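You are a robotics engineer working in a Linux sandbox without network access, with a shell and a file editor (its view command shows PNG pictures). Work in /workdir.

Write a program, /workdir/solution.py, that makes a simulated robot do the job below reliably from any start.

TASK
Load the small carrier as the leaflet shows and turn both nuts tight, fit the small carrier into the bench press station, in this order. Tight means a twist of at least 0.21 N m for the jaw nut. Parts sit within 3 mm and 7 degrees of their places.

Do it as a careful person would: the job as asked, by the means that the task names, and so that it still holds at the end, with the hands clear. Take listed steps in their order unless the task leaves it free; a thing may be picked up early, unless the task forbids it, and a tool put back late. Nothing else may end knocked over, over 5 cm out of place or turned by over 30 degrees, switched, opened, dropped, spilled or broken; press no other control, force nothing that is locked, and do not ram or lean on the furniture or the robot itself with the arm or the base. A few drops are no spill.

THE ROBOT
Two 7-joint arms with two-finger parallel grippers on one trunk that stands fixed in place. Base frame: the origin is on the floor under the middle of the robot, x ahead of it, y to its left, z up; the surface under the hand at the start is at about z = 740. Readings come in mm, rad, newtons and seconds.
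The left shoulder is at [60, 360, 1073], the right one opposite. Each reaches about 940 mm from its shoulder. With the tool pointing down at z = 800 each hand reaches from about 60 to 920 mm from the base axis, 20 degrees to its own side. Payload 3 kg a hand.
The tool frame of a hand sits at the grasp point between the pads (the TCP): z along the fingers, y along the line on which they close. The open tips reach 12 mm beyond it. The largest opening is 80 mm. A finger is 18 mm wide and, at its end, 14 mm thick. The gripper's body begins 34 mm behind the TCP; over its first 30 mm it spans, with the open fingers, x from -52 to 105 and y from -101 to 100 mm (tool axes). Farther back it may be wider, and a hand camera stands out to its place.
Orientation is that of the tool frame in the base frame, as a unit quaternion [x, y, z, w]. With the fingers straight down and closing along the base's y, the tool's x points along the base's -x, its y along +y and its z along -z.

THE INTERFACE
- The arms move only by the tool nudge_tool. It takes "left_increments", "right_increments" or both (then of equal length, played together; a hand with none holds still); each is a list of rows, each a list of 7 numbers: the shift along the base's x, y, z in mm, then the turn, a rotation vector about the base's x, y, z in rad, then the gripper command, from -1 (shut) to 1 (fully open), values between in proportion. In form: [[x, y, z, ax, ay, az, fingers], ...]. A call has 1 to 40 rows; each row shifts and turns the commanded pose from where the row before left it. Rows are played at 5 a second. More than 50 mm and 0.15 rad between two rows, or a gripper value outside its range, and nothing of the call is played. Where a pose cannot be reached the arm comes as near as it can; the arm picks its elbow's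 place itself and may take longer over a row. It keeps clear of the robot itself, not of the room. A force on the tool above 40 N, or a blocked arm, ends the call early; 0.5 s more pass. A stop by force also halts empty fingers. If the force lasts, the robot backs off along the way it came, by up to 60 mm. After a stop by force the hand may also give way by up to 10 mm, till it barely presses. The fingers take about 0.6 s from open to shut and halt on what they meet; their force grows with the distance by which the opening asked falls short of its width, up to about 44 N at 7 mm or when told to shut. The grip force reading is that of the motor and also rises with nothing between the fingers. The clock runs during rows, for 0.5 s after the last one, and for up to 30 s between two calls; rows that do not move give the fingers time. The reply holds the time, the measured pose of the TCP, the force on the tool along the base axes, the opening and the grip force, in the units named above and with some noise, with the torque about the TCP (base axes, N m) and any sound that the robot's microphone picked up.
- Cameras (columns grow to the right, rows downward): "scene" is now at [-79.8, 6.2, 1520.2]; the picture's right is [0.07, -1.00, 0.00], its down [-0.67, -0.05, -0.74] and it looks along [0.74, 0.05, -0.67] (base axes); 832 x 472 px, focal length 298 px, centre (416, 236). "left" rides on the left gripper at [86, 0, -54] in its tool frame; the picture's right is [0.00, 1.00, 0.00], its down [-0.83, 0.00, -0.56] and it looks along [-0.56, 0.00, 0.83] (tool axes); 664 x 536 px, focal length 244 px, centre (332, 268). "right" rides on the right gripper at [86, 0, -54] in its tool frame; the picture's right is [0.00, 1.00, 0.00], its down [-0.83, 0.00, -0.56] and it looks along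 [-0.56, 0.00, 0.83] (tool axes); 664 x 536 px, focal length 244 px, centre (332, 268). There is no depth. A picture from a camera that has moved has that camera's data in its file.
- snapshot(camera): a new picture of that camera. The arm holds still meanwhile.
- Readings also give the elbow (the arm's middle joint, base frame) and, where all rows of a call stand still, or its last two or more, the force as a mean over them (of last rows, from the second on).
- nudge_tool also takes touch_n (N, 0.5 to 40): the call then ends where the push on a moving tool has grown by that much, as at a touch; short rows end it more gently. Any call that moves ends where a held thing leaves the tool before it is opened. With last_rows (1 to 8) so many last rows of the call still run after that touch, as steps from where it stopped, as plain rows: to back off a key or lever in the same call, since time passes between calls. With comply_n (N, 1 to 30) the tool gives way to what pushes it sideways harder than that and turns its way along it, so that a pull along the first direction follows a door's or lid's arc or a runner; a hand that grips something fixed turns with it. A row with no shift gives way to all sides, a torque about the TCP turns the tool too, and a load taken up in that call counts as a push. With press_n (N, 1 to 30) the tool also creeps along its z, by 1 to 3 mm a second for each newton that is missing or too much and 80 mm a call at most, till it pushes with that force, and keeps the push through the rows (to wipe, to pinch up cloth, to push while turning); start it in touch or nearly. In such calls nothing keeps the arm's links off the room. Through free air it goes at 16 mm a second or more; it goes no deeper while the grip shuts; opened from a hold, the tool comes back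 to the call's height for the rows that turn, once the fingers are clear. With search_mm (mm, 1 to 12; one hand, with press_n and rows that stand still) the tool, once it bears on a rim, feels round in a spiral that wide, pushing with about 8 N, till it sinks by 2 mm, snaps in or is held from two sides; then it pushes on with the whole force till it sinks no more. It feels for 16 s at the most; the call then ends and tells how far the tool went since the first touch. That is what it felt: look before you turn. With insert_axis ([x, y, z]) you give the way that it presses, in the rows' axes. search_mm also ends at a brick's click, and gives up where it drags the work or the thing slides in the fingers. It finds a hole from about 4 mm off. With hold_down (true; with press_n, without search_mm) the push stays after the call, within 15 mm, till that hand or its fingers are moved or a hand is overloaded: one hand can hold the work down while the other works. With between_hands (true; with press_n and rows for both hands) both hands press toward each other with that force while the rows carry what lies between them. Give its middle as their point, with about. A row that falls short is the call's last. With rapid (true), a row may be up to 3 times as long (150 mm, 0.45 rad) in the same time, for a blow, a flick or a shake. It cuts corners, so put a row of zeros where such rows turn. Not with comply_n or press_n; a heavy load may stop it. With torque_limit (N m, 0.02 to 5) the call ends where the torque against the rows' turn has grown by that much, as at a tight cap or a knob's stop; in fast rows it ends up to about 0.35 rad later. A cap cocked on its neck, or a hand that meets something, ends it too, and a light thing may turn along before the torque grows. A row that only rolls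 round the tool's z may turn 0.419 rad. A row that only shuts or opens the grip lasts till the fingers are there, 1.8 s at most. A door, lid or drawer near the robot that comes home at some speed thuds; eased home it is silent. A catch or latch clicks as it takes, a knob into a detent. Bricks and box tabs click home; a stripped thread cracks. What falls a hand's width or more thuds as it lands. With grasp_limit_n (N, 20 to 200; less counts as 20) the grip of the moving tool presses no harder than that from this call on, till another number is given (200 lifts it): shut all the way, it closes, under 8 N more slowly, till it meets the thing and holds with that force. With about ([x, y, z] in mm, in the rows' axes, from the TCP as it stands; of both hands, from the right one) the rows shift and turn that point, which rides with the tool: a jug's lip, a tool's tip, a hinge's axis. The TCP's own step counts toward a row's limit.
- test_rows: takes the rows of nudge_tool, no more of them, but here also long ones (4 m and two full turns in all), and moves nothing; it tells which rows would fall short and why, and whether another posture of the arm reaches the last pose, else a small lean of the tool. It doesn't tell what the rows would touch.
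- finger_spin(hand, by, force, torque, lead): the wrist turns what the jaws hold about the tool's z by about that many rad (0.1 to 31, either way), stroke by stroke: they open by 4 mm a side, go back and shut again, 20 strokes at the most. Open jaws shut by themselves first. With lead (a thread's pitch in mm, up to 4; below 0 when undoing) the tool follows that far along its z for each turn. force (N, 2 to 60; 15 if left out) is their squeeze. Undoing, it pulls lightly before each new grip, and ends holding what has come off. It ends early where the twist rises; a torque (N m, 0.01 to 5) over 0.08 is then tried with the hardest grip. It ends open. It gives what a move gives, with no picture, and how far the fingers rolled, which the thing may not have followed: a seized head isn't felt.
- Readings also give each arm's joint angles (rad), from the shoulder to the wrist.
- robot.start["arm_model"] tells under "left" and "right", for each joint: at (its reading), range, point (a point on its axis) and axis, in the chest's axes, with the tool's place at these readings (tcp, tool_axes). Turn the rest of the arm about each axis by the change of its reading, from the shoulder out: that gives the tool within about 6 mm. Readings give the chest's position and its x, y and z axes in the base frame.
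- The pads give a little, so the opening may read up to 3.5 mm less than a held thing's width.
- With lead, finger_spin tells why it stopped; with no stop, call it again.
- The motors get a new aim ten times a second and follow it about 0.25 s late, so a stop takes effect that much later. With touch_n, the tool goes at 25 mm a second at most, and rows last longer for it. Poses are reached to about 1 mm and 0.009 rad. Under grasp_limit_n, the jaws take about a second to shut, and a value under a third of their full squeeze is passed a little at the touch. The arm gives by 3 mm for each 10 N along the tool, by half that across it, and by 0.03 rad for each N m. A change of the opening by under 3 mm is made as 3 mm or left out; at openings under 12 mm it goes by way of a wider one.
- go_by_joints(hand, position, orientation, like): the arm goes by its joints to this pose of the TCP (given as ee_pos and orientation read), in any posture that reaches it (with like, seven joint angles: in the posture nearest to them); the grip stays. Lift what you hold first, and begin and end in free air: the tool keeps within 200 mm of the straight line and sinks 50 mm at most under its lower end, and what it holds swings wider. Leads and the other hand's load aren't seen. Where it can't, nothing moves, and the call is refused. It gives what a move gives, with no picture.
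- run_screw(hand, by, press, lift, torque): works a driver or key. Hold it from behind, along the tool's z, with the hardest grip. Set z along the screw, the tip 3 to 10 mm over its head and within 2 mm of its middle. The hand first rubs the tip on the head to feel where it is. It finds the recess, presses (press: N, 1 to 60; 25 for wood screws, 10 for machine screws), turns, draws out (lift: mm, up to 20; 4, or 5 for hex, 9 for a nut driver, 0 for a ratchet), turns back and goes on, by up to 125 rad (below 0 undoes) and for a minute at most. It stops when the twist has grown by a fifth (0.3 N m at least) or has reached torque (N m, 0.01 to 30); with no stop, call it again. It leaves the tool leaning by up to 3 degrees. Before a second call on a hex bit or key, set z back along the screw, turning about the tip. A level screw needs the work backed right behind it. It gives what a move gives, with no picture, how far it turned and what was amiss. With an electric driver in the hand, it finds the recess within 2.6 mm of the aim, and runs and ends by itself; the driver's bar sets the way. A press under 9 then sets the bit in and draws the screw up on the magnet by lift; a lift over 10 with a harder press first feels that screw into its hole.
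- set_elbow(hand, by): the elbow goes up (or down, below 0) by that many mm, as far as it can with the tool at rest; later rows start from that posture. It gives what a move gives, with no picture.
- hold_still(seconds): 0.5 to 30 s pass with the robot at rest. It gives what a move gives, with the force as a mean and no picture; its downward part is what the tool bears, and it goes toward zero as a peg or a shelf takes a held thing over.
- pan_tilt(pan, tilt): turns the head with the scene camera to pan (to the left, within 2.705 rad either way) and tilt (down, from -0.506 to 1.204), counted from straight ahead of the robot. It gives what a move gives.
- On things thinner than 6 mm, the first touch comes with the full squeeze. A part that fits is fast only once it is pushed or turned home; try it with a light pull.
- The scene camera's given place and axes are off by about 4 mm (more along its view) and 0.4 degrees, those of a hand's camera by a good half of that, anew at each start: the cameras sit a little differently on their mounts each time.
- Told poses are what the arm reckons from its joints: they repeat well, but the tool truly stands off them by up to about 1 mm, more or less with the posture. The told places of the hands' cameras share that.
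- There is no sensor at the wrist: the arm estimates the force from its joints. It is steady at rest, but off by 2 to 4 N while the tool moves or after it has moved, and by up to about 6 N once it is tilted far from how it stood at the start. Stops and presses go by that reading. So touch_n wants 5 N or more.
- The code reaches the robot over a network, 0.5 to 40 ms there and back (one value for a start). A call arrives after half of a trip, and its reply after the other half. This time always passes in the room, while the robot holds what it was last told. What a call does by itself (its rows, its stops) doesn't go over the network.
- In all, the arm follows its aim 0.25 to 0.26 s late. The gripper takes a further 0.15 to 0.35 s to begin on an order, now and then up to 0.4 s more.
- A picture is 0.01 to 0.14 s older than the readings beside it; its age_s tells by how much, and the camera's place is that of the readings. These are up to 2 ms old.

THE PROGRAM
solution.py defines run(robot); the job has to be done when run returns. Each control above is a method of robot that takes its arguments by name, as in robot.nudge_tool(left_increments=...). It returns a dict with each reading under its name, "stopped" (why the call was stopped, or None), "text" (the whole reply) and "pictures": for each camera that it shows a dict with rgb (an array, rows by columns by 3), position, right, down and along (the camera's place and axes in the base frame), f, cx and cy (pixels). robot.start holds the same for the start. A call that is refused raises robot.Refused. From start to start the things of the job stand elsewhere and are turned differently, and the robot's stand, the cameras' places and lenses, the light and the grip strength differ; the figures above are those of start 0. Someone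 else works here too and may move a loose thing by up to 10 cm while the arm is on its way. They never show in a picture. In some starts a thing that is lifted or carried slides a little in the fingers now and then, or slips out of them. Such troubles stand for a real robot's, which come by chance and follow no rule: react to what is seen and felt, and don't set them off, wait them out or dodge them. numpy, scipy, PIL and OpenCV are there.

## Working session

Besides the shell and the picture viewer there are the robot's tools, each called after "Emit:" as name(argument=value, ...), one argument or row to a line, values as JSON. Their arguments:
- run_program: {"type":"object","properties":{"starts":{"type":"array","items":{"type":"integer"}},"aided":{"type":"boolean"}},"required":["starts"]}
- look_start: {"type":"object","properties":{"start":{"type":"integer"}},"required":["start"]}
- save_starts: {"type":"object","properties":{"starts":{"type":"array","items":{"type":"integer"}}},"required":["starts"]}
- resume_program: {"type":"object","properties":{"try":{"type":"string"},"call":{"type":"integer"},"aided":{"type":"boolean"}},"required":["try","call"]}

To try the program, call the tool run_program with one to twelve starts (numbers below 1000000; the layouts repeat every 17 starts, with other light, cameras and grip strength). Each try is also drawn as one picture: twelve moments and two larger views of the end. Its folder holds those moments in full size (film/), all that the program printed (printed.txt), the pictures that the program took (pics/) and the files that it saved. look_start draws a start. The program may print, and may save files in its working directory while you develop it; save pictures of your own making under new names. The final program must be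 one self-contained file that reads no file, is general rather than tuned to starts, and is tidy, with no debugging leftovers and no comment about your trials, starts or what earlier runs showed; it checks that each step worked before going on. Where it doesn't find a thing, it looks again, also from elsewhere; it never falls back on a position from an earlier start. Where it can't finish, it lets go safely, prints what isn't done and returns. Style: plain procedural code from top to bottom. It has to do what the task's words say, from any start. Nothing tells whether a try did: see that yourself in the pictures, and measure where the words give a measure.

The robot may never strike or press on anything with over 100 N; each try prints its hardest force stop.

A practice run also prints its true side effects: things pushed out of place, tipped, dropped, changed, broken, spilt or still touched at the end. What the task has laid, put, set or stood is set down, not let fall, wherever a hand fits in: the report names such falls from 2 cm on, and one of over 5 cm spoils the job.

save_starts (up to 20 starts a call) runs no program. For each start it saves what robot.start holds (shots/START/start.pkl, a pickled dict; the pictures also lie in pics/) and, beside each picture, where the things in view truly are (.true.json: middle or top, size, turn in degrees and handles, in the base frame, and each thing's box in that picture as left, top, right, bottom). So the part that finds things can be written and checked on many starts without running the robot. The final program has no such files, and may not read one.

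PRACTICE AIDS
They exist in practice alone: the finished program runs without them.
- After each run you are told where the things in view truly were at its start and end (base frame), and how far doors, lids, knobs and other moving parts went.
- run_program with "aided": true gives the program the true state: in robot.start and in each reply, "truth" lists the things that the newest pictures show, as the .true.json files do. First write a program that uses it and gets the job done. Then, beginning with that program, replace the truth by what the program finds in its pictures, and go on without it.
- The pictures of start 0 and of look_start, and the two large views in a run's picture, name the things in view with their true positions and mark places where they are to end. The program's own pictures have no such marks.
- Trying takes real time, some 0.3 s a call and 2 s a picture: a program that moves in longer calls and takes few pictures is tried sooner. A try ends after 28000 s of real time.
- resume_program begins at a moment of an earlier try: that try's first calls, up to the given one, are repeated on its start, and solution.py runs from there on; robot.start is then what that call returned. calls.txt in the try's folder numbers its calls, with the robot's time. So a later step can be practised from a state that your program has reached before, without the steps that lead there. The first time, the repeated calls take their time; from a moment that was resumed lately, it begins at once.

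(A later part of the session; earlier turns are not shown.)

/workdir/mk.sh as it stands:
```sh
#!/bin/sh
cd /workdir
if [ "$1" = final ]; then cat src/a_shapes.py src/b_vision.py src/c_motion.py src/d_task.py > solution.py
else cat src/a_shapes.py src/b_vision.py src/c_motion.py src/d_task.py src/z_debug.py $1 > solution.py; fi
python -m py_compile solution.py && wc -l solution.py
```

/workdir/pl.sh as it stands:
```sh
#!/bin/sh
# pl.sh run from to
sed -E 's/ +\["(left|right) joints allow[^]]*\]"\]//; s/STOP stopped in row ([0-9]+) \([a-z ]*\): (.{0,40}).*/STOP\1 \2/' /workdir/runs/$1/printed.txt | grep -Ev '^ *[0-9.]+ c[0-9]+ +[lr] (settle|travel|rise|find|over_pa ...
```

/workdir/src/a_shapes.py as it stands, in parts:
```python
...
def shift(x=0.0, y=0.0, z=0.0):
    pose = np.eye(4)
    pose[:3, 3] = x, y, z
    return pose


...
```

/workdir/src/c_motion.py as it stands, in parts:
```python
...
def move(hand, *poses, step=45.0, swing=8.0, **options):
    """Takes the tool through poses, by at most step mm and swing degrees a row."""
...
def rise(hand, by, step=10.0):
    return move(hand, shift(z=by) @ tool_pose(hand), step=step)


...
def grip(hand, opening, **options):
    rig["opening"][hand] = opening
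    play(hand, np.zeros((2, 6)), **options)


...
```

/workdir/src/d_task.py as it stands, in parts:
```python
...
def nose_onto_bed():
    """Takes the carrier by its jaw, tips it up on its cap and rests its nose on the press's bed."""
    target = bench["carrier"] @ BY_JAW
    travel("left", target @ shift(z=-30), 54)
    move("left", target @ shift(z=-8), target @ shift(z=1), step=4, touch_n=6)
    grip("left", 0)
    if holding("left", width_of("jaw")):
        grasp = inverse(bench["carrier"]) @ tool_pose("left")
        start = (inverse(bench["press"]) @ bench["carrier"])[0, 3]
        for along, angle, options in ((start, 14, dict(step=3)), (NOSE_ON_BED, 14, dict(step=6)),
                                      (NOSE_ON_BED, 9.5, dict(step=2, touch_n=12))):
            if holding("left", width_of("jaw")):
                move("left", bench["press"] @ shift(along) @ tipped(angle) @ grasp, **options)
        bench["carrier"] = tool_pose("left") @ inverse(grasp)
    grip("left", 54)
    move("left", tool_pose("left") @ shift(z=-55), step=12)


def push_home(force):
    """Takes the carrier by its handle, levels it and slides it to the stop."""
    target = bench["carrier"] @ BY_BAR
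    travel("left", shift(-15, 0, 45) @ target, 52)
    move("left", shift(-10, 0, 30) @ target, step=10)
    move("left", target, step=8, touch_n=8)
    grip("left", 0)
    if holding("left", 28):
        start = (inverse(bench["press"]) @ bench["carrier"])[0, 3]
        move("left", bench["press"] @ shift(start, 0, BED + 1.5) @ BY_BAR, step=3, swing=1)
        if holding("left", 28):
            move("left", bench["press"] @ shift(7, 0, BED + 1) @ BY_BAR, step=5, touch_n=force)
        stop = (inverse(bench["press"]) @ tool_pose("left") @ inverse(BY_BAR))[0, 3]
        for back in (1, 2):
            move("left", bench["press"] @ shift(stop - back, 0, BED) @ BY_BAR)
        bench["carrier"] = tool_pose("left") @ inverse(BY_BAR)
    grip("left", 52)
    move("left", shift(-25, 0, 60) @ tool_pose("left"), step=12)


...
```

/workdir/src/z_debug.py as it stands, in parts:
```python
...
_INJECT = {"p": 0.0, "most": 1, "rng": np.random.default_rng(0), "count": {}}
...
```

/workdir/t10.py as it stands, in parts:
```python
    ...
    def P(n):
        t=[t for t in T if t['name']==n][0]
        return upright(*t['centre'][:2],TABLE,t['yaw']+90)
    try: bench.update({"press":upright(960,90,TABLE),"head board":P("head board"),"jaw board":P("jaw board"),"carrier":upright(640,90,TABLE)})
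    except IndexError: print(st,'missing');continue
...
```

```bash
cd /workdir && wc -l src/[a-dz]_*.py && python - <<'EOF'
s=open('t10.py').read()
s=s.replace('''"head board":P("head board"),"jaw board":P("jaw board")''','''"head board":P("finned head")@shift(-60,-62),"jaw board":P("clamp jaw")@shift(-62,0)''')
open('t10.py','w').write(s)
EOF
python t10.py
```

```text
  214 src/a_shapes.py
  190 src/b_vision.py
  212 src/c_motion.py
  747 src/d_task.py
  171 src/z_debug.py
 1534 total
0 do-1/0 do-1/0 pa-1/0 si-19/0 si-10/0 he-38/0 ja-1/0 nu-2/0 nu-2/0 gu-12/0 gu-12/0 dr-2/0 dr-2/0
1 do-1/0 do-1/0 pa-1/0 si-19/0 si-10/0 he-38/0 ja-1/0 nu-2/0 nu-2/0 gu-12/0 gu-12/0 dr-2/0 dr-2/0
2 do-1/0 do-1/0 pa-1/0 si-19/0 si-10/0 he-38/0 ja-1/0 nu-2/0 nu-2/0 gu-12/0 gu-12/0 dr-2/0 dr-2/0
3 do-1/0 do-1/0 pa-1/0 si-19/0 si-10/0 he-38/0 ja-1/0 nu-2/0 nu-2/0 gu-12/0 gu-12/0 dr-2/0 dr-2/0
4 do-1/0 do-1/0 pa-1/0 si-19/0 si-10/0 he-38/0 ja-1/0 nu-2/0 nu-2/0 gu-12/0 gu-12/0 dr-2/0 dr-2/0
5 do-1/0 do-1/0 pa-1/0 si-19/0 si-10/0 he-38/0 ja-1/0 nu-2/0 nu-2/0 gu-12/0 gu-12/0 dr-2/0 dr-2/0
6 do-1/0 do-1/0 pa-1/0 si-19/0 si-10/0 he-38/0 ja-1/0 nu-2/0 nu-2/0 gu-12/0 gu-12/0 dr-2/0 dr-2/0
7 do-1/0 do-1/0 pa-1/0 si-19/0 si-10/0 he-38/0 ja-1/0 nu-2/0 nu-2/0 gu-12/0 gu-12/0 dr-2/0 dr-2/0
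8 do-1/0 do-1/0 pa-1/0 si-19/0 si-10/0 he-38/0 ja-1/9 nu-2/0 nu-2/0 gu-12/0 gu-12/0 dr-2/0 dr-2/0
9 do-1/0 do-1/0 pa-1/0 si-19/0 si-10/0 he-38/0 ja-1/6 nu-2/0 nu-2/0 gu-12/0 gu-12/0 dr-2/0 dr-2/0
10 do-1/0 do-1/0 pa-1/0 si-19/0 si-10/0 he-38/0 ja-1/1 nu-2/0 nu-2/0 gu-12/0 gu-12/0 dr-2/0 dr-2/0
11 do-1/0 do-1/0 pa-1/0 si-19/0 si-10/0 he-38/0 ja-1/6 nu-2/0 nu-2/0 gu-12/0 gu-12/0 dr-2/0 dr-2/0
12 do-1/0 do-1/0 pa-1/0 si-19/0 si-10/0 he-38/0 ja-1/0 nu-2/0 nu-2/0 gu-12/0 gu-12/0 dr-2/0 dr-2/0
13 do-1/0 do-1/0 pa-1/0 si-19/0 si-10/0 he-38/0 ja-1/5 nu-2/0 nu-2/0 gu-12/0 gu-12/0 dr-2/0 dr-2/0
14 do-1/0 do-1/0 pa-1/0 si-19/0 si-10/0 he-38/0 ja-1/7 nu-2/0 nu-2/0 gu-12/0 gu-12/0 dr-2/0 dr-2/0
15 do-1/0 do-1/0 pa-1/0 si-19/0 si-10/0 he-38/0 ja-1/10 nu-2/0 nu-2/0 gu-12/0 gu-12/0 dr-2/0 dr-2/0
16 do-1/0 do-1/0 pa-1/0 si-19/0 si-10/0 he-38/0 ja-1/3 nu-2/0 nu-2/0 gu-12/0 gu-12/0 dr-2/0 dr-2/0
```

```bash
cd /workdir && grep -c '^def ' src/d_task.py && grep '^def ' src/d_task.py | sort | uniq -d; python -m pyflakes solution.py 2>&1 | head
```

```text
51
python3.13: No module named pyflakes
```

Emit:
run_program(
  starts=[25,1,34],
  aided=true,
)

```text
start 25: the program ran to its end; ended at 877 s after 554 calls; force stops 0; side effects: none; picture: runs/024_start25/film.png
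truly, at the start (base frame, mm): small carrier middle [677.0, 41.0, 789.0], turned -93.0 degrees; carrier dowel middle [615.0, 440.0, 757.0], turned -73.0 degrees; side plate middle [679.0, 433.0, 767.0], turned -73.0 degrees; carrier dowel middle [628.0, 396.0, 757.0], turned -73.0 degrees; side plate middle [708.0, 337.0, 767.0], turned -73.0 degrees; nylon pad middle [812.0, 356.0, 758.0], turned -73.0 degrees; finned head middle [776.0, 475.0, 781.0], turned -73.0 degrees; clamp jaw middle [873.0, -210.0, 763.0], turned -112.0 degrees; short guide middle [779.0, -102.0, 764.0], turned -112.0 degrees; guide drift middle [746.0, -183.0, 761.0], turned -112.0 degrees; short guide middle [762.0, -142.0, 764.0], turned -112.0 degrees; guide drift middle [730.0, -224.0, 761.0], turned -112.0 degrees; jaw nut middle [825.0, -148.0, 765.0], turned -112.0 degrees; jaw nut middle [795.0, -222.0, 765.0], turned -112.0 degrees; bench press station top [910.0, 90.0, 770.0], turned -90.0 degrees; jaw board middle [815.0, -187.0, 752.0], turned -112.0 degrees
truly, at the end (base frame, mm): small carrier middle [912.0, 91.0, 819.0], turned -90.0 degrees; side plate middle [918.0, 91.0, 796.0], turned -90.0 degrees; finned head middle [962.0, 91.0, 817.0], turned -90.0 degrees; clamp jaw middle [961.0, 90.0, 849.0], turned -90.0 degrees; short guide middle [962.0, 109.0, 850.0], turned -90.0 degrees; guide drift middle [961.0, 109.0, 873.0], turned -90.0 degrees; short guide middle [962.0, 73.0, 850.0], turned -90.0 degrees; guide drift middle [961.0, 73.0, 873.0], turned -91.0 degrees; jaw nut middle [961.0, 24.0, 861.0], turned -163.0 degrees; jaw nut middle [962.0, 156.0, 861.0], turned -129.0 degrees; bench press station top [910.0, 90.0, 770.0], turned -90.0 degrees; head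 board middle [737.0, 398.0, 747.0], turned -73.0 degrees
are 0.80 | true-est [0.1 0.2] z [740.0, 838.0] yaw -1.0 tilt 0
 783.0 c512   #512 seen_seated drift (639.9 69.7 827.5 y179.0 t0.6) share 0.92 | true-est [-0.9  1.3] z [827.0, 860.0] yaw -1.0 tilt 0
 783.0 c512 == fit_into_press
 783.0 c512 == slide_carrier
 791.6 c516   #516 follow_carrier stack (639.2 88.5 739.7 y-0.6 t0.2) share 0.85 | true-est [ 0.2 -0. ] z [740.0, 838.0] yaw -1.0 tilt 0
 795.7 c518    l take_hold {'touch_n': 8} [532.2  89.8 764.8] F [1.7, 0.8, 0.4] Tz -0.11 w 56.1 0.1  
 797.2 c519    l take_hold {} [532.3  89.8 764.4] F [1.3, 1.2, -0.5] Tz -0.25 w 27.9 26.9  
 802.6 c521    l slide_carrier {} [689.6  89.8 764.4] F [1.0, 0.1, 0.1] Tz 0.02 w 56.1 0.0  
 806.1 c525   #525 follow_carrier stack (796.3 90.1 739.5 y0.1 t0.1) share 0.81 | true-est [ 0.1 -0. ] z [740.0, 838.0] yaw 0.0 tilt 0
 808.2 c526 == see_at_press
 810.7 c529   #529 see_at_press stack (795.7 89.6 739.6 y-0.1 t0.3) share 0.89 | true-est [0.5 0.2] z [740.0, 838.0] yaw 0.0 tilt 0
 810.7 c529   #529 see_at_press press (959.8 89.8 739.3 y0.0 t0.1) share 0.99 
 810.7 c529 == nose_onto_bed
 823.0 c531    l nose_onto_bed {'touch_n': 6} [795.8  89.8 826. ] F [1.4, 0.7, 0.8] Tz 0.05 w 54.1 0.0 STOP  the force on the tool changed by as much as  
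 824.5 c532    l nose_onto_bed {} [795.9  90.1 827. ] F [0.4, 1.5, 1.4] Tz -0.09 w 36.0 27.4  
 832.8 c535    l nose_onto_bed {'touch_n': 12} [841.9  90.2 853.4] F [-1.8, 1.7, -10.2] Tz 0.0 w 36.0 26.8  
 834.9 c536    l nose_onto_bed {} [841.3  90.4 853.4] F [0.9, 0.6, 0.3] Tz 0.08 w 53.7 0.1  
 836.5 c537 == see_at_press
 840.4 c540   #540 see_at_press stack (857.5 89.8 764.3 y0.1 t10.2) share 0.88 | true-est [0.9 0.3] z [738.0, 871.0] yaw 0.0 tilt 10
 840.4 c540   #540 see_at_press press (958.9 89.7 739.6 y-0.0 t0.1) share 0.87 
 840.4 c540 == push_home
 851.0 c543    l push_home {'touch_n': 8} [747.6  89.5 770. ] F [1.2, 0.6, 0.4] Tz 0.0 w 51.7 0.0  
 852.8 c544    l push_home {} [747.6  89.6 770.1] F [1.2, 1.6, 1.5] Tz -0.1 w 27.9 26.5  
 860.9 c546    l push_home {'touch_n': 17} [854.4  89.5 798.2] F [-1.3, 0.0, -6.5] Tz -0.08 w 27.9 26.9 STOP  the force on the tool changed by as much as  
 864.1 c549    l push_home {} [853.1  90.6 795.1] F [1.2, 1.1, 0.6] Tz -0.11 w 52.0 0.1  
 865.8 c550 == see_at_press
 868.7 c553   #553 see_at_press stack (961.9 90.4 768.9 y-0.3 t0.3) share 0.87 | true-est [-0.1  0.3] z [770.0, 868.0] yaw 0.0 tilt 0
 868.7 c553   #553 see_at_press press (959.5 89.9 739.0 y0.0 t0.0) share 0.99 
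 877.3 c554 RETURNED

start 1: the program ran to its end; ended at 915 s after 589 calls; force stops 0; side effects: none; picture: runs/024_start1/film.png
truly, at the start (base frame, mm): small carrier middle [653.0, 122.0, 789.0], turned -89.0 degrees; carrier dowel middle [652.0, 483.0, 757.0], turned -105.0 degrees; side plate middle [703.0, 444.0, 767.0], turned -105.0 degrees; carrier dowel middle [640.0, 440.0, 757.0], turned -105.0 degrees; side plate middle [678.0, 347.0, 767.0], turned -105.0 degrees; nylon pad middle [777.0, 309.0, 758.0], turned -105.0 degrees; finned head middle [808.0, 429.0, 781.0], turned -105.0 degrees; clamp jaw middle [769.0, -145.0, 763.0], turned -107.0 degrees; short guide middle [667.0, -44.0, 764.0], turned -107.0 degrees; guide drift middle [641.0, -128.0, 761.0], turned -107.0 degrees; short guide middle [654.0, -86.0, 764.0], turned -107.0 degrees; guide drift middle [628.0, -170.0, 761.0], turned -107.0 degrees; jaw nut middle [717.0, -87.0, 765.0], turned -107.0 degrees; jaw nut middle [693.0, -163.0, 765.0], turned -107.0 degrees; bench press station top [910.0, 90.0, 770.0], turned -90.0 degrees; jaw board middle [710.0, -127.0, 752.0], turned -107.0 degrees
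truly, at the end (base frame, mm): small carrier middle [746.0, 91.0, 789.0], turned -90.0 degrees; side plate middle [752.0, 91.0, 766.0], turned -90.0 degrees; side plate middle [839.0, 91.0, 766.0], turned -90.0 degrees; nylon pad middle [797.0, 91.0, 756.0], turned -90.0 degrees; finned head middle [797.0, 90.0, 787.0], turned -90.0 degrees; clamp jaw middle [796.0, 91.0, 819.0], turned -90.0 degrees; short guide middle [796.0, 108.0, 820.0], turned -90.0 degrees; guide drift middle [796.0, 109.0, 843.0], turned -90.0 degrees; short guide middle [797.0, 72.0, 820.0], turned -91.0 degrees; guide drift middle [797.0, 72.0, 843.0], turned -91.0 degrees; jaw nut middle [796.0, 25.0, 831.0], turned 163.0 degrees; jaw nut middle [796.0, 157.0, 831.0], turned -117.0 degrees; bench press station top [910.0, 90.0, 770.0], turned -90.0 degrees; jaw board middle [709.0, -127.0, 752.0], turned -107.0 degrees; head board middle [734.0, 384.0, 747.0], turned -105.0 degrees
e-est [0.9 1.3] z [740.0, 838.0] yaw 0.0 tilt 0
 839.1 c557   #557 see_at_press press (961.1 90.4 738.7 y0.1 t0.0) share 0.94 
 839.1 c557 == nose_onto_bed
 850.8 c559    l nose_onto_bed {'touch_n': 6} [796.8  90.4 825.7] F [0.6, 0.1, 4.6] Tz -0.4 w 53.8 0.0  
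 852.4 c560    l nose_onto_bed {} [797.   90.1 825.7] F [2.0, 0.7, 3.2] Tz -0.3 w 45.7 33.6  
 853.5 c561    l nose_onto_bed {} [796.7  90.4 825.7] F [0.6, 0.2, 3.4] Tz -0.24 w 53.8 0.0  
 855.1 c562 == see_at_press
 859.2 c565   #565 see_at_press stack (796.6 90.1 739.6 y0.4 t0.1) share 0.87 | true-est [-0.1  1.3] z [740.0, 838.0] yaw 0.0 tilt 0
 859.2 c565   #565 see_at_press press (962.5 90.2 739.0 y0.1 t0.0) share 0.96 
 859.2 c565 == nose_onto_bed
 870.9 c567    l nose_onto_bed {'touch_n': 6} [796.8  90.3 825.7] F [0.1, 0.9, 2.0] Tz -0.03 w 53.8 0.2  
 872.0 c568    l nose_onto_bed {} [796.8  90.  825.7] F [0.3, 1.4, 2.8] Tz -0.06 w 45.7 33.5  
 873.4 c569    l nose_onto_bed {} [796.8  89.9 825.7] F [0.4, 1.2, 2.8] Tz -0.03 w 53.8 0.1  
 874.9 c570 == see_at_press
 879.1 c573   #573 see_at_press stack (796.2 90.1 739.6 y0.3 t0.1) share 0.88 | true-est [0.2 1.2] z [740.0, 838.0] yaw 0.0 tilt 0
 879.1 c573   #573 see_at_press press (962.1 90.3 739.0 y0.2 t0.0) share 0.94 
 879.1 c573 == nose_onto_bed
 890.5 c575    l nose_onto_bed {'touch_n': 6} [796.9  90.4 825.7] F [2.1, -0.5, 2.3] Tz -0.19 w 53.8 0.1  
 892.4 c576    l nose_onto_bed {} [796.9  90.2 825.7] F [2.5, -0.3, 3.5] Tz -0.18 w 45.7 33.7  
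 893.7 c577    l nose_onto_bed {} [797.2  90.4 825.7] F [3.0, 0.0, 4.2] Tz -0.22 w 53.8 0.1  
 895.2 c578 == see_at_press
 899.4 c581   #581 see_at_press stack (795.9 90.1 739.5 y0.5 t0.2) share 0.88 | true-est [0.5 1.5] z [740.0, 838.0] yaw 0.0 tilt 0
 899.4 c581   #581 see_at_press press (961.9 90.3 738.9 y0.2 t0.0) share 0.94 
 899.4 c581 == nose_onto_bed
 911.1 c583    l nose_onto_bed {'touch_n': 6} [796.   89.9 825.7] F [1.3, 0.8, 2.1] Tz -0.13 w 53.8 0.1  
 912.5 c584    l nose_onto_bed {} [796.4  90.2 825.7] F [-1.3, 1.2, 1.9] Tz -0.2 w 45.7 34.0  
 913.8 c585    l nose_onto_bed {} [796.4  90.2 825.7] F [-1.2, 1.2, 1.8] Tz -0.22 w 53.8 0.0  
Traceback (most recent call last):
  File "solution.py", line 1362, in run
    fit_into_press()
    ~~~~~~~~~~~~~~^^
  File "solution.py", line 1447, in outer
    return inner(*a, **k)
  File "solution.py", line 1348, in fit_into_press
    raise RuntimeError("the carrier does not go home in the press")
RuntimeError: the carrier does not go home in the press

start 34: the program ran to its end; ended at 897 s after 553 calls; force stops 0; side effects: none; picture: runs/024_start34/film.png
truly, at the start (base frame, mm): small carrier middle [701.0, 57.0, 789.0], turned -58.0 degrees; carrier dowel middle [657.0, 482.0, 757.0], turned -95.0 degrees; side plate middle [715.0, 452.0, 767.0], turned -95.0 degrees; carrier dowel middle [654.0, 437.0, 757.0], turned -95.0 degrees; side plate middle [707.0, 352.0, 767.0], turned -95.0 degrees; nylon pad middle [811.0, 332.0, 758.0], turned -95.0 degrees; finned head middle [821.0, 456.0, 781.0], turned -95.0 degrees; clamp jaw middle [803.0, -202.0, 763.0], turned -89.0 degrees; short guide middle [675.0, -137.0, 764.0], turned -89.0 degrees; guide drift middle [676.0, -225.0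, 761.0], turned -89.0 degrees; short guide middle [675.0, -181.0, 764.0], turned -89.0 degrees; guide drift middle [676.0, -269.0, 761.0], turned -89.0 degrees; jaw nut middle [735.0, -162.0, 765.0], turned -89.0 degrees; jaw nut middle [736.0, -242.0, 765.0], turned -89.0 degrees; bench press station top [910.0, 90.0, 770.0], turned -90.0 degrees; jaw board middle [741.0, -202.0, 752.0], turned -89.0 degrees
truly, at the end (base frame, mm): small carrier middle [910.0, 91.0, 819.0], turned -90.0 degrees; side plate middle [916.0, 91.0, 796.0], turned -89.0 degrees; finned head middle [960.0, 92.0, 817.0], turned -89.0 degrees; clamp jaw middle [960.0, 92.0, 849.0], turned -90.0 degrees; short guide middle [960.0, 110.0, 850.0], turned -89.0 degrees; guide drift middle [960.0, 110.0, 873.0], turned -90.0 degrees; short guide middle [961.0, 74.0, 850.0], turned -89.0 degrees; guide drift middle [961.0, 74.0, 873.0], turned -89.0 degrees; jaw nut middle [960.0, 26.0, 861.0], turned -141.0 degrees; jaw nut middle [959.0, 158.0, 861.0], turned -159.0 degrees; bench press station top [910.0, 90.0, 770.0], turned -90.0 degrees; head board middle [756.0, 399.0, 747.0], turned -95.0 degrees; jaw board middle [741.0, -202.0, 752.0], turned -89.0 degrees
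.3  91.3 825.7] F [-1.1, 1.3, 5.2] Tz 0.32 w 53.5 0.1  
 800.4 c515    l nose_onto_bed {} [798.3  91.8 825.5] F [-0.7, 0.9, 5.9] Tz 0.12 w 45.8 41.9  
 801.7 c516    l nose_onto_bed {} [798.4  91.8 825.5] F [-0.7, 1.0, 5.9] Tz 0.13 w 53.5 0.0  
 803.2 c517 == see_at_press
 807.3 c520   #520 see_at_press stack (797.4 91.4 739.1 y0.1 t0.3) share 0.83 | true-est [-0.1 -0.4] z [740.0, 838.0] yaw 0.0 tilt 0
 807.3 c520   #520 see_at_press press (963.5 91.4 738.2 y0.1 t0.0) share 0.95 
 807.3 c520 == nose_onto_bed
 819.2 c522    l nose_onto_bed {'touch_n': 6} [798.8  91.2 825.8] F [0.0, 1.6, 3.6] Tz 0.12 w 53.5 0.1  
 820.5 c523    l nose_onto_bed {} [798.4  91.4 825.7] F [1.4, 0.6, 2.9] Tz 0.06 w 45.8 41.4  
 821.9 c524    l nose_onto_bed {} [798.5  91.5 825.7] F [1.3, 0.7, 2.8] Tz 0.01 w 53.5 0.2  
 823.4 c525 == see_at_press
 827.5 c528   #528 see_at_press stack (797.4 91.3 739.2 y0.3 t0.3) share 0.84 | true-est [-0.1 -0.1] z [740.0, 838.0] yaw 0.0 tilt 0
 827.5 c528   #528 see_at_press press (963.8 91.4 738.2 y0.2 t0.0) share 0.94 
 827.5 c528 == nose_onto_bed
 839.4 c530    l nose_onto_bed {'touch_n': 6} [797.7  91.2 825.7] F [-0.5, 0.8, 2.4] Tz 0.18 w 53.5 0.0 STOP  the force on the tool changed by as much as  
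 841.5 c531    l nose_onto_bed {} [797.9  91.5 826.3] F [-2.0, 2.4, 5.3] Tz -0.05 w 35.7 42.2  
 851.3 c534    l nose_onto_bed {'touch_n': 12} [846.3  91.5 851.8] F [-3.2, 1.8, -10.7] Tz 0.06 w 35.7 42.1  
 853.8 c535    l nose_onto_bed {} [845.6  91.2 850.7] F [-1.2, -0.3, 1.0] Tz 0.07 w 53.9 0.0  
 855.3 c536 == see_at_press
 859.3 c539   #539 see_at_press stack (860.7 90.9 764.5 y0.5 t9.9) share 0.70 | true-est [ 0.5 -0.4] z [738.0, 871.0] yaw 0.0 tilt 10
 859.3 c539   #539 see_at_press press (960.3 91.3 738.8 y0.1 t0.0) share 0.86 
 859.3 c539 == push_home
 870.2 c542    l push_home {'touch_n': 8} [750.8  89.9 770.1] F [-0.8, -1.3, 0.6] Tz 0.28 w 51.8 0.0  
 871.5 c543    l push_home {} [750.9  90.  770.3] F [-1.1, -1.1, 0.8] Tz 0.05 w 28.0 42.1  
 879.2 c545    l push_home {'touch_n': 25} [854.4  91.5 798.6] F [-2.0, -0.3, -8.7] Tz 0.0 w 28.0 41.7 STOP  the force on the tool changed by as much as  
 883.3 c548    l push_home {} [851.8  91.2 794.9] F [-1.1, -1.0, 2.3] Tz 0.19 w 51.8 0.1  
 885.0 c549 == see_at_press
 887.7 c552   #552 see_at_press stack (959.9 92.6 769.0 y0.5 t0.1) share 0.78 | true-est [-0.4 -1.1] z [770.0, 868.0] yaw 0.0 tilt 0
 887.7 c552   #552 see_at_press press (960.7 91.3 738.3 y0.2 t0.0) share 0.96 
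 897.1 c553 RETURNED
```

```bash
cd /workdir && python - <<'EOF'
s=open('src/d_task.py').read()
def rep(a,b):
    global s
    assert s.count(a)==1,(s.count(a),a)
    s=s.replace(a,b)
rep('''    move("left", target @ shift(z=-8), target @ shift(z=1), step=4, touch_n=6)
    grip("left", 0)
''','''    move("left", target @ shift(z=-8), target @ shift(z=4), step=4, touch_n=6)
    rise("left", 1.5)
    grip("left", 0)
''')
rep("for back in (1, 2):","for back in (1.5, 2.2, 2.2):")
open('src/d_task.py','w').write(s)
EOF
cat > src/_inj.py <<'EOF'


_run0 = _run


def _run(robot):
    seed = int(abs(robot.start["left_ee_pos"][0]) * 1000 + robot.start["pictures"]["scene"]["rgb"].sum() % 1000)
    _INJECT.update(p=0.05, rng=np.random.default_rng(seed))
    _run0(robot)
EOF
./mk.sh src/_inj.py; ./pl.sh 024_start34 0 130 | head -90
```

```text
1544 solution.py
   2.4 c3   #3 find jaw board (739.6 -203.1 739.6 y0.6 t0.0) share 0.98 
   9.2 c7   #7 find head board (755.2 399.3 740.1 y-4.5 t0.0) share 0.92 
  13.8 c10   #10 find press (961.1 91.7 738.3 y0.2 t0.1) share 0.97 
  16.7 c13   #13 find stack (742.0 84.1 739.4 y32.4 t0.0) share 0.87 | true-est [ 0.8 -0.6] z [740.0, 838.0] yaw 32.0 tilt 0
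  16.7 c13 == slide_carrier
  21.4 c16   #16 follow_carrier stack (742.5 83.6 739.7 y32.3 t0.1) share 0.84 | true-est [ 0.3 -0.1] z [740.0, 838.0] yaw 32.0 tilt 0
  24.4 c18    l take_hold {'touch_n': 8} [686.5  48.3 765.5] F [-1.6, -0.2, 0.5] Tz 0.15 w 56.0 0.1  
  26.2 c19    l take_hold {} [686.1  48.3 765.6] F [-2.2, -0.2, 0.1] Tz -0.07 w 31.8 42.1  
  30.7 c21    l slide_carrier {} [574.   91.  765.6] F [-0.4, 0.4, 1.1] Tz -0.04 w 56.0 0.1  
  33.9 c25   #25 follow_carrier stack (640.3 91.4 739.6 y0.2 t0.1) share 0.88 | true-est [ 0.1 -0.2] z [740.0, 838.0] yaw 0.0 tilt 0
  34.9 c26 == load left dowel left
  39.8 c29   #29 over_part dowel (653.5 437.5 744.1 y15.5 t0.0) share 0.92 | true-est [ 0.5 -0.5] z [744.0, 770.0] yaw -5.0 tilt 0
  42.9 c32    l pick {'touch_n': 8} [653.6 437.2 767.6] F [-1.2, -0.1, 0.9] Tz 0.09 w 29.0 0.1  
  44.2 c33    l pick {} [653.7 437.3 767.2] F [-1.3, -0.3, 0.4] Tz 0.19 w 10.8 42.3  
  52.7 c38   #38 see_hold dowel (640.0 123.5 763.5 y20.6 t0.7) share 0.77 | true-est [ 0.  -0.5] z [764.0, 790.0] yaw 0.0 tilt 0
  52.7 c38   #38 see_hold dowel (640.5 122.8 763.2 y20.6 t1.9) share 0.80 | true-est [-0.5  0.2] z [764.0, 790.0] yaw 0.0 tilt 0
  52.7 c38   #38 follow_carrier stack (640.2 91.4 739.8 y0.2 t0.1) share 0.78 | true-est [ 0.3 -0.1] z [740.0, 838.0] yaw 0.0 tilt 0
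  55.4 c41    sunk err [ 0.5 -0.2 -0.2 -0.1 -0.2  0.3]
  56.9 c42    l insert {'touch_n': 7} [640.3 123.  766.3] F [-0.4, 0.5, 6.6] Tz 0.28 w 10.8 41.6  
  58.6 c43    l put_on_seat {} [640.2 123.  766.3] F [1.4, -0.4, 2.0] Tz 0.27 w 21.7 0.1  
  60.9 c46   #46 follow_carrier stack (640.3 91.5 739.8 y0.2 t0.1) share 0.80 | true-est [ 0.2 -0.2] z [740.0, 838.0] yaw 0.0 tilt 0
  60.9 c46   #46 seen_seated dowel (639.9 123.5 743.5 y20.2 t0.8) share 0.90 | true-est [ 1.1 -0.5] z [743.0, 769.0] yaw 0.0 tilt 0
  60.9 c46 == load right dowel left
  67.7 c49   #49 over_part dowel (656.8 481.1 744.0 y155.5 t0.0) share 0.84 | true-est [0.2 0.9] z [744.0, 770.0] yaw -5.0 tilt 0
  70.8 c52    l pick {'touch_n': 8} [656.9 481.5 766.9] F [-1.3, 0.9, 0.5] Tz 0.07 w 28.7 0.0  
  72.1 c53    l pick {} [656.9 481.5 767. ] F [-1.2, 0.7, 0.4] Tz 0.04 w 10.8 42.1  
  81.0 c58   #58 see_hold dowel (640.7 59.4 764.0 y160.5 t0.5) share 0.65 | true-est [0.3 0.6] z [764.0, 790.0] yaw 1.0 tilt 0
  81.0 c58   #58 see_hold dowel (640.6 59.2 764.5 y160.5 t1.7) share 0.72 | true-est [0.4 0.8] z [764.0, 790.0] yaw 1.0 tilt 0
  81.0 c58   #58 follow_carrier stack (640.2 90.9 740.2 y0.3 t0.1) share 0.84 | true-est [0.2 0.3] z [740.0, 838.0] yaw 0.0 tilt 0
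  83.8 c61    sunk err [-0.2  0.7 -0.2 -0.2  0.2 -0.4]
  85.3 c62    l insert {'touch_n': 7} [640.3  59.4 765.8] F [-2.7, 0.4, 5.1] Tz 0.25 w 10.8 42.0  
  86.6 c63    l put_on_seat {} [640.4  59.5 763.9] F [-2.9, 1.3, 2.5] Tz 0.18 w 21.7 0.0  
  88.9 c66   #66 follow_carrier stack (640.0 90.9 739.7 y0.2 t0.1) share 0.80 | true-est [0.5 0.3] z [740.0, 838.0] yaw 0.0 tilt 0
  88.9 c66   #66 seen_seated dowel (640.2 58.6 743.4 y160.2 t1.0) share 0.88 | true-est [0.8 0.4] z [743.0, 769.0] yaw 0.0 tilt 0
  88.9 c66 == load nylon pad left
  96.7 c69   #69 over_part pad (811.0 332.9 754.3 y-4.4 t0.0) share 0.97 | true-est [ 0.  -0.9] z [754.0, 762.0] yaw -5.0 tilt 0
  99.8 c72    l pick {'touch_n': 8} [811.6 338.5 767.1] F [-0.8, 0.7, 1.7] Tz 0.15 w 69.3 0.1  
 101.6 c73    l pick {} [811.5 338.7 767.1] F [-0.6, 0.7, 1.4] Tz 0.01 w 51.1 42.1  
 108.6 c78   #78 see_hold pad (640.2 90.6 780.4 y0.5 t0.2) share 0.87 | true-est [-0.2 -0.6] z [780.0, 788.0] yaw 0.0 tilt 0
 108.6 c78   #78 see_hold pad (640.2 90.7 780.5 y0.6 t0.3) share 0.87 | true-est [-0.2 -0.7] z [780.0, 788.0] yaw 0.0 tilt 0
 108.6 c78   #78 follow_carrier stack (640.4 91.6 740.1 y0.3 t0.0) share 0.78 | true-est [ 0.1 -0.3] z [740.0, 838.0] yaw 0.0 tilt 0
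 111.2 c81    sunk err [-0.3  0.   0.  -0.3 -0.   0.2]
 113.1 c82    l insert {'touch_n': 7} [639.9  97.1 771.2] F [-0.4, 1.6, 3.0] Tz 0.0 w 51.1 42.2 STOP  the force on the tool changed by as much as  
 114.9 c84    l put_on_seat {} [639.7  97.4 772.8] F [0.1, 1.7, 1.9] Tz -0.08 w 61.9 0.0  
 117.3 c87   #87 follow_carrier stack (640.1 91.6 740.0 y0.3 t0.1) share 0.85 | true-est [ 0.4 -0.2] z [740.0, 838.0] yaw 0.0 tilt 0
 117.3 c87   #87 seen_seated pad (640.1 92.2 753.3 y0.2 t0.3) share 0.84 | true-est [-0.1 -1.2] z [752.0, 760.0] yaw 0.0 tilt 0
 117.3 c87 == load far side plate left
 122.1 c90   #90 over_part side plate (707.1 352.8 744.0 y-4.5 t0.0) share 0.87 | true-est [-0.1 -0.8] z [744.0, 790.0] yaw -5.0 tilt 0
 125.3 c93    l pick {'touch_n': 8} [707.3 352.  785.1] F [-0.2, -0.5, 0.1] Tz 0.17 w 22.0 0.0  
 126.8 c94    l pick {} [707.3 352.3 785.1] F [-0.4, 0.3, 0.3] Tz -0.13 w 4.5 42.3  
 132.7 c99   #99 see_hold side plate (683.5 92.1 770.2 y0.3 t0.3) share 0.87 | true-est [ 0.5 -0.1] z [770.0, 816.0] yaw 0.0 tilt 0
 132.7 c99   #99 see_hold side plate (683.4 90.7 769.6 y0.1 t1.1) share 0.93 | true-est [0.6 1.3] z [770.0, 816.0] yaw 0.0 tilt 0
 132.7 c99   #99 follow_carrier stack (640.4 91.6 740.2 y0.3 t0.1) share 0.75 | true-est [ 0.1 -0.4] z [740.0, 838.0] yaw 0.0 tilt 0
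 135.4 c102    sunk err [-0.8  0.1  0.1  0.1  0.1  0. ]
 137.3 c103    l insert {'touch_n': 7} [684.2  91.3 784.2] F [-2.0, 1.4, 4.5] Tz 0.09 w 4.5 42.3  
 139.1 c104    l put_on_seat {} [684.2  91.3 784.3] F [-0.7, 0.5, 0.8] Tz 0.13 w 15.4 0.2  
 141.4 c107   #107 follow_carrier stack (640.0 91.5 740.0 y0.3 t0.0) share 0.76 | true-est [ 0.6 -0.3] z [740.0, 838.0] yaw 0.0 tilt 0
 141.4 c107   #107 seen_seated side plate (683.5 91.8 743.5 y0.4 t0.5) share 0.93 | true-est [ 0.5 -0.8] z [743.0, 789.0] yaw 0.0 tilt 0
 141.4 c107 == load near side plate left
 147.0 c110   #110 over_part side plate (715.0 452.5 744.0 y-4.1 t0.0) share 0.93 | true-est [ 0.  -0.5] z [744.0, 790.0] yaw -5.0 tilt 0
 150.1 c113    l pick {'touch_n': 8} [714.9 452.6 784.1] F [0.1, 0.8, 0.1] Tz 0.22 w 22.4 0.0  
 151.4 c114    l pick {} [714.8 452.6 784.1] F [-0.1, 0.7, 0.0] Tz 0.3 w 4.5 42.2  
 160.1 c119   #119 see_hold side plate (596.5 90.6 770.2 y0.2 t0.4) share 0.88 | true-est [ 0.5 -0.6] z [770.0, 816.0] yaw 0.0 tilt 0
 160.1 c119   #119 see_hold side plate (596.5 89.2 769.6 y0.1 t1.1) share 0.93 | true-est [0.5 0.8] z [770.0, 816.0] yaw 0.0 tilt 0
 160.1 c119   #119 follow_carrier stack (640.5 91.9 740.2 y0.4 t0.1) share 0.74 | true-est [ 0.1 -0.4] z [740.0, 838.0] yaw 0.0 tilt 0
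 162.9 c122    sunk err [-0.5  0.   0.2 -0.   0.3  0.2]
 165.0 c123    l insert {'touch_n': 7} [597.   91.3 783.4] F [-1.8, 0.0, 0.5] Tz 0.12 w 4.5 42.1 STOP  the force on the tool changed by as much as  
 166.3 c124    l put_on_seat {} [597.   91.3 783.4] F [-2.0, 0.1, 0.7] Tz 0.15 w 15.7 0.1  
 168.6 c127   #127 follow_carrier stack (640.3 91.8 739.8 y0.3 t0.0) share 0.72 | true-est [ 0.1 -0.5] z [740.0, 838.0] yaw 0.0 tilt 0
 168.6 c127   #127 seen_seated side plate (596.5 91.6 743.2 y0.5 t0.6) share 0.94 | true-est [ 0.5 -0.6] z [743.0, 789.0] yaw 1.0 tilt 0
 168.6 c127 == load finned head left
 174.5 c130   #130 over_part head (820.6 456.7 754.1 y-4.4 t0.0) share 0.84 | true-est [ 0.4 -0.7] z [754.0, 808.0] yaw -5.0 tilt 0
```

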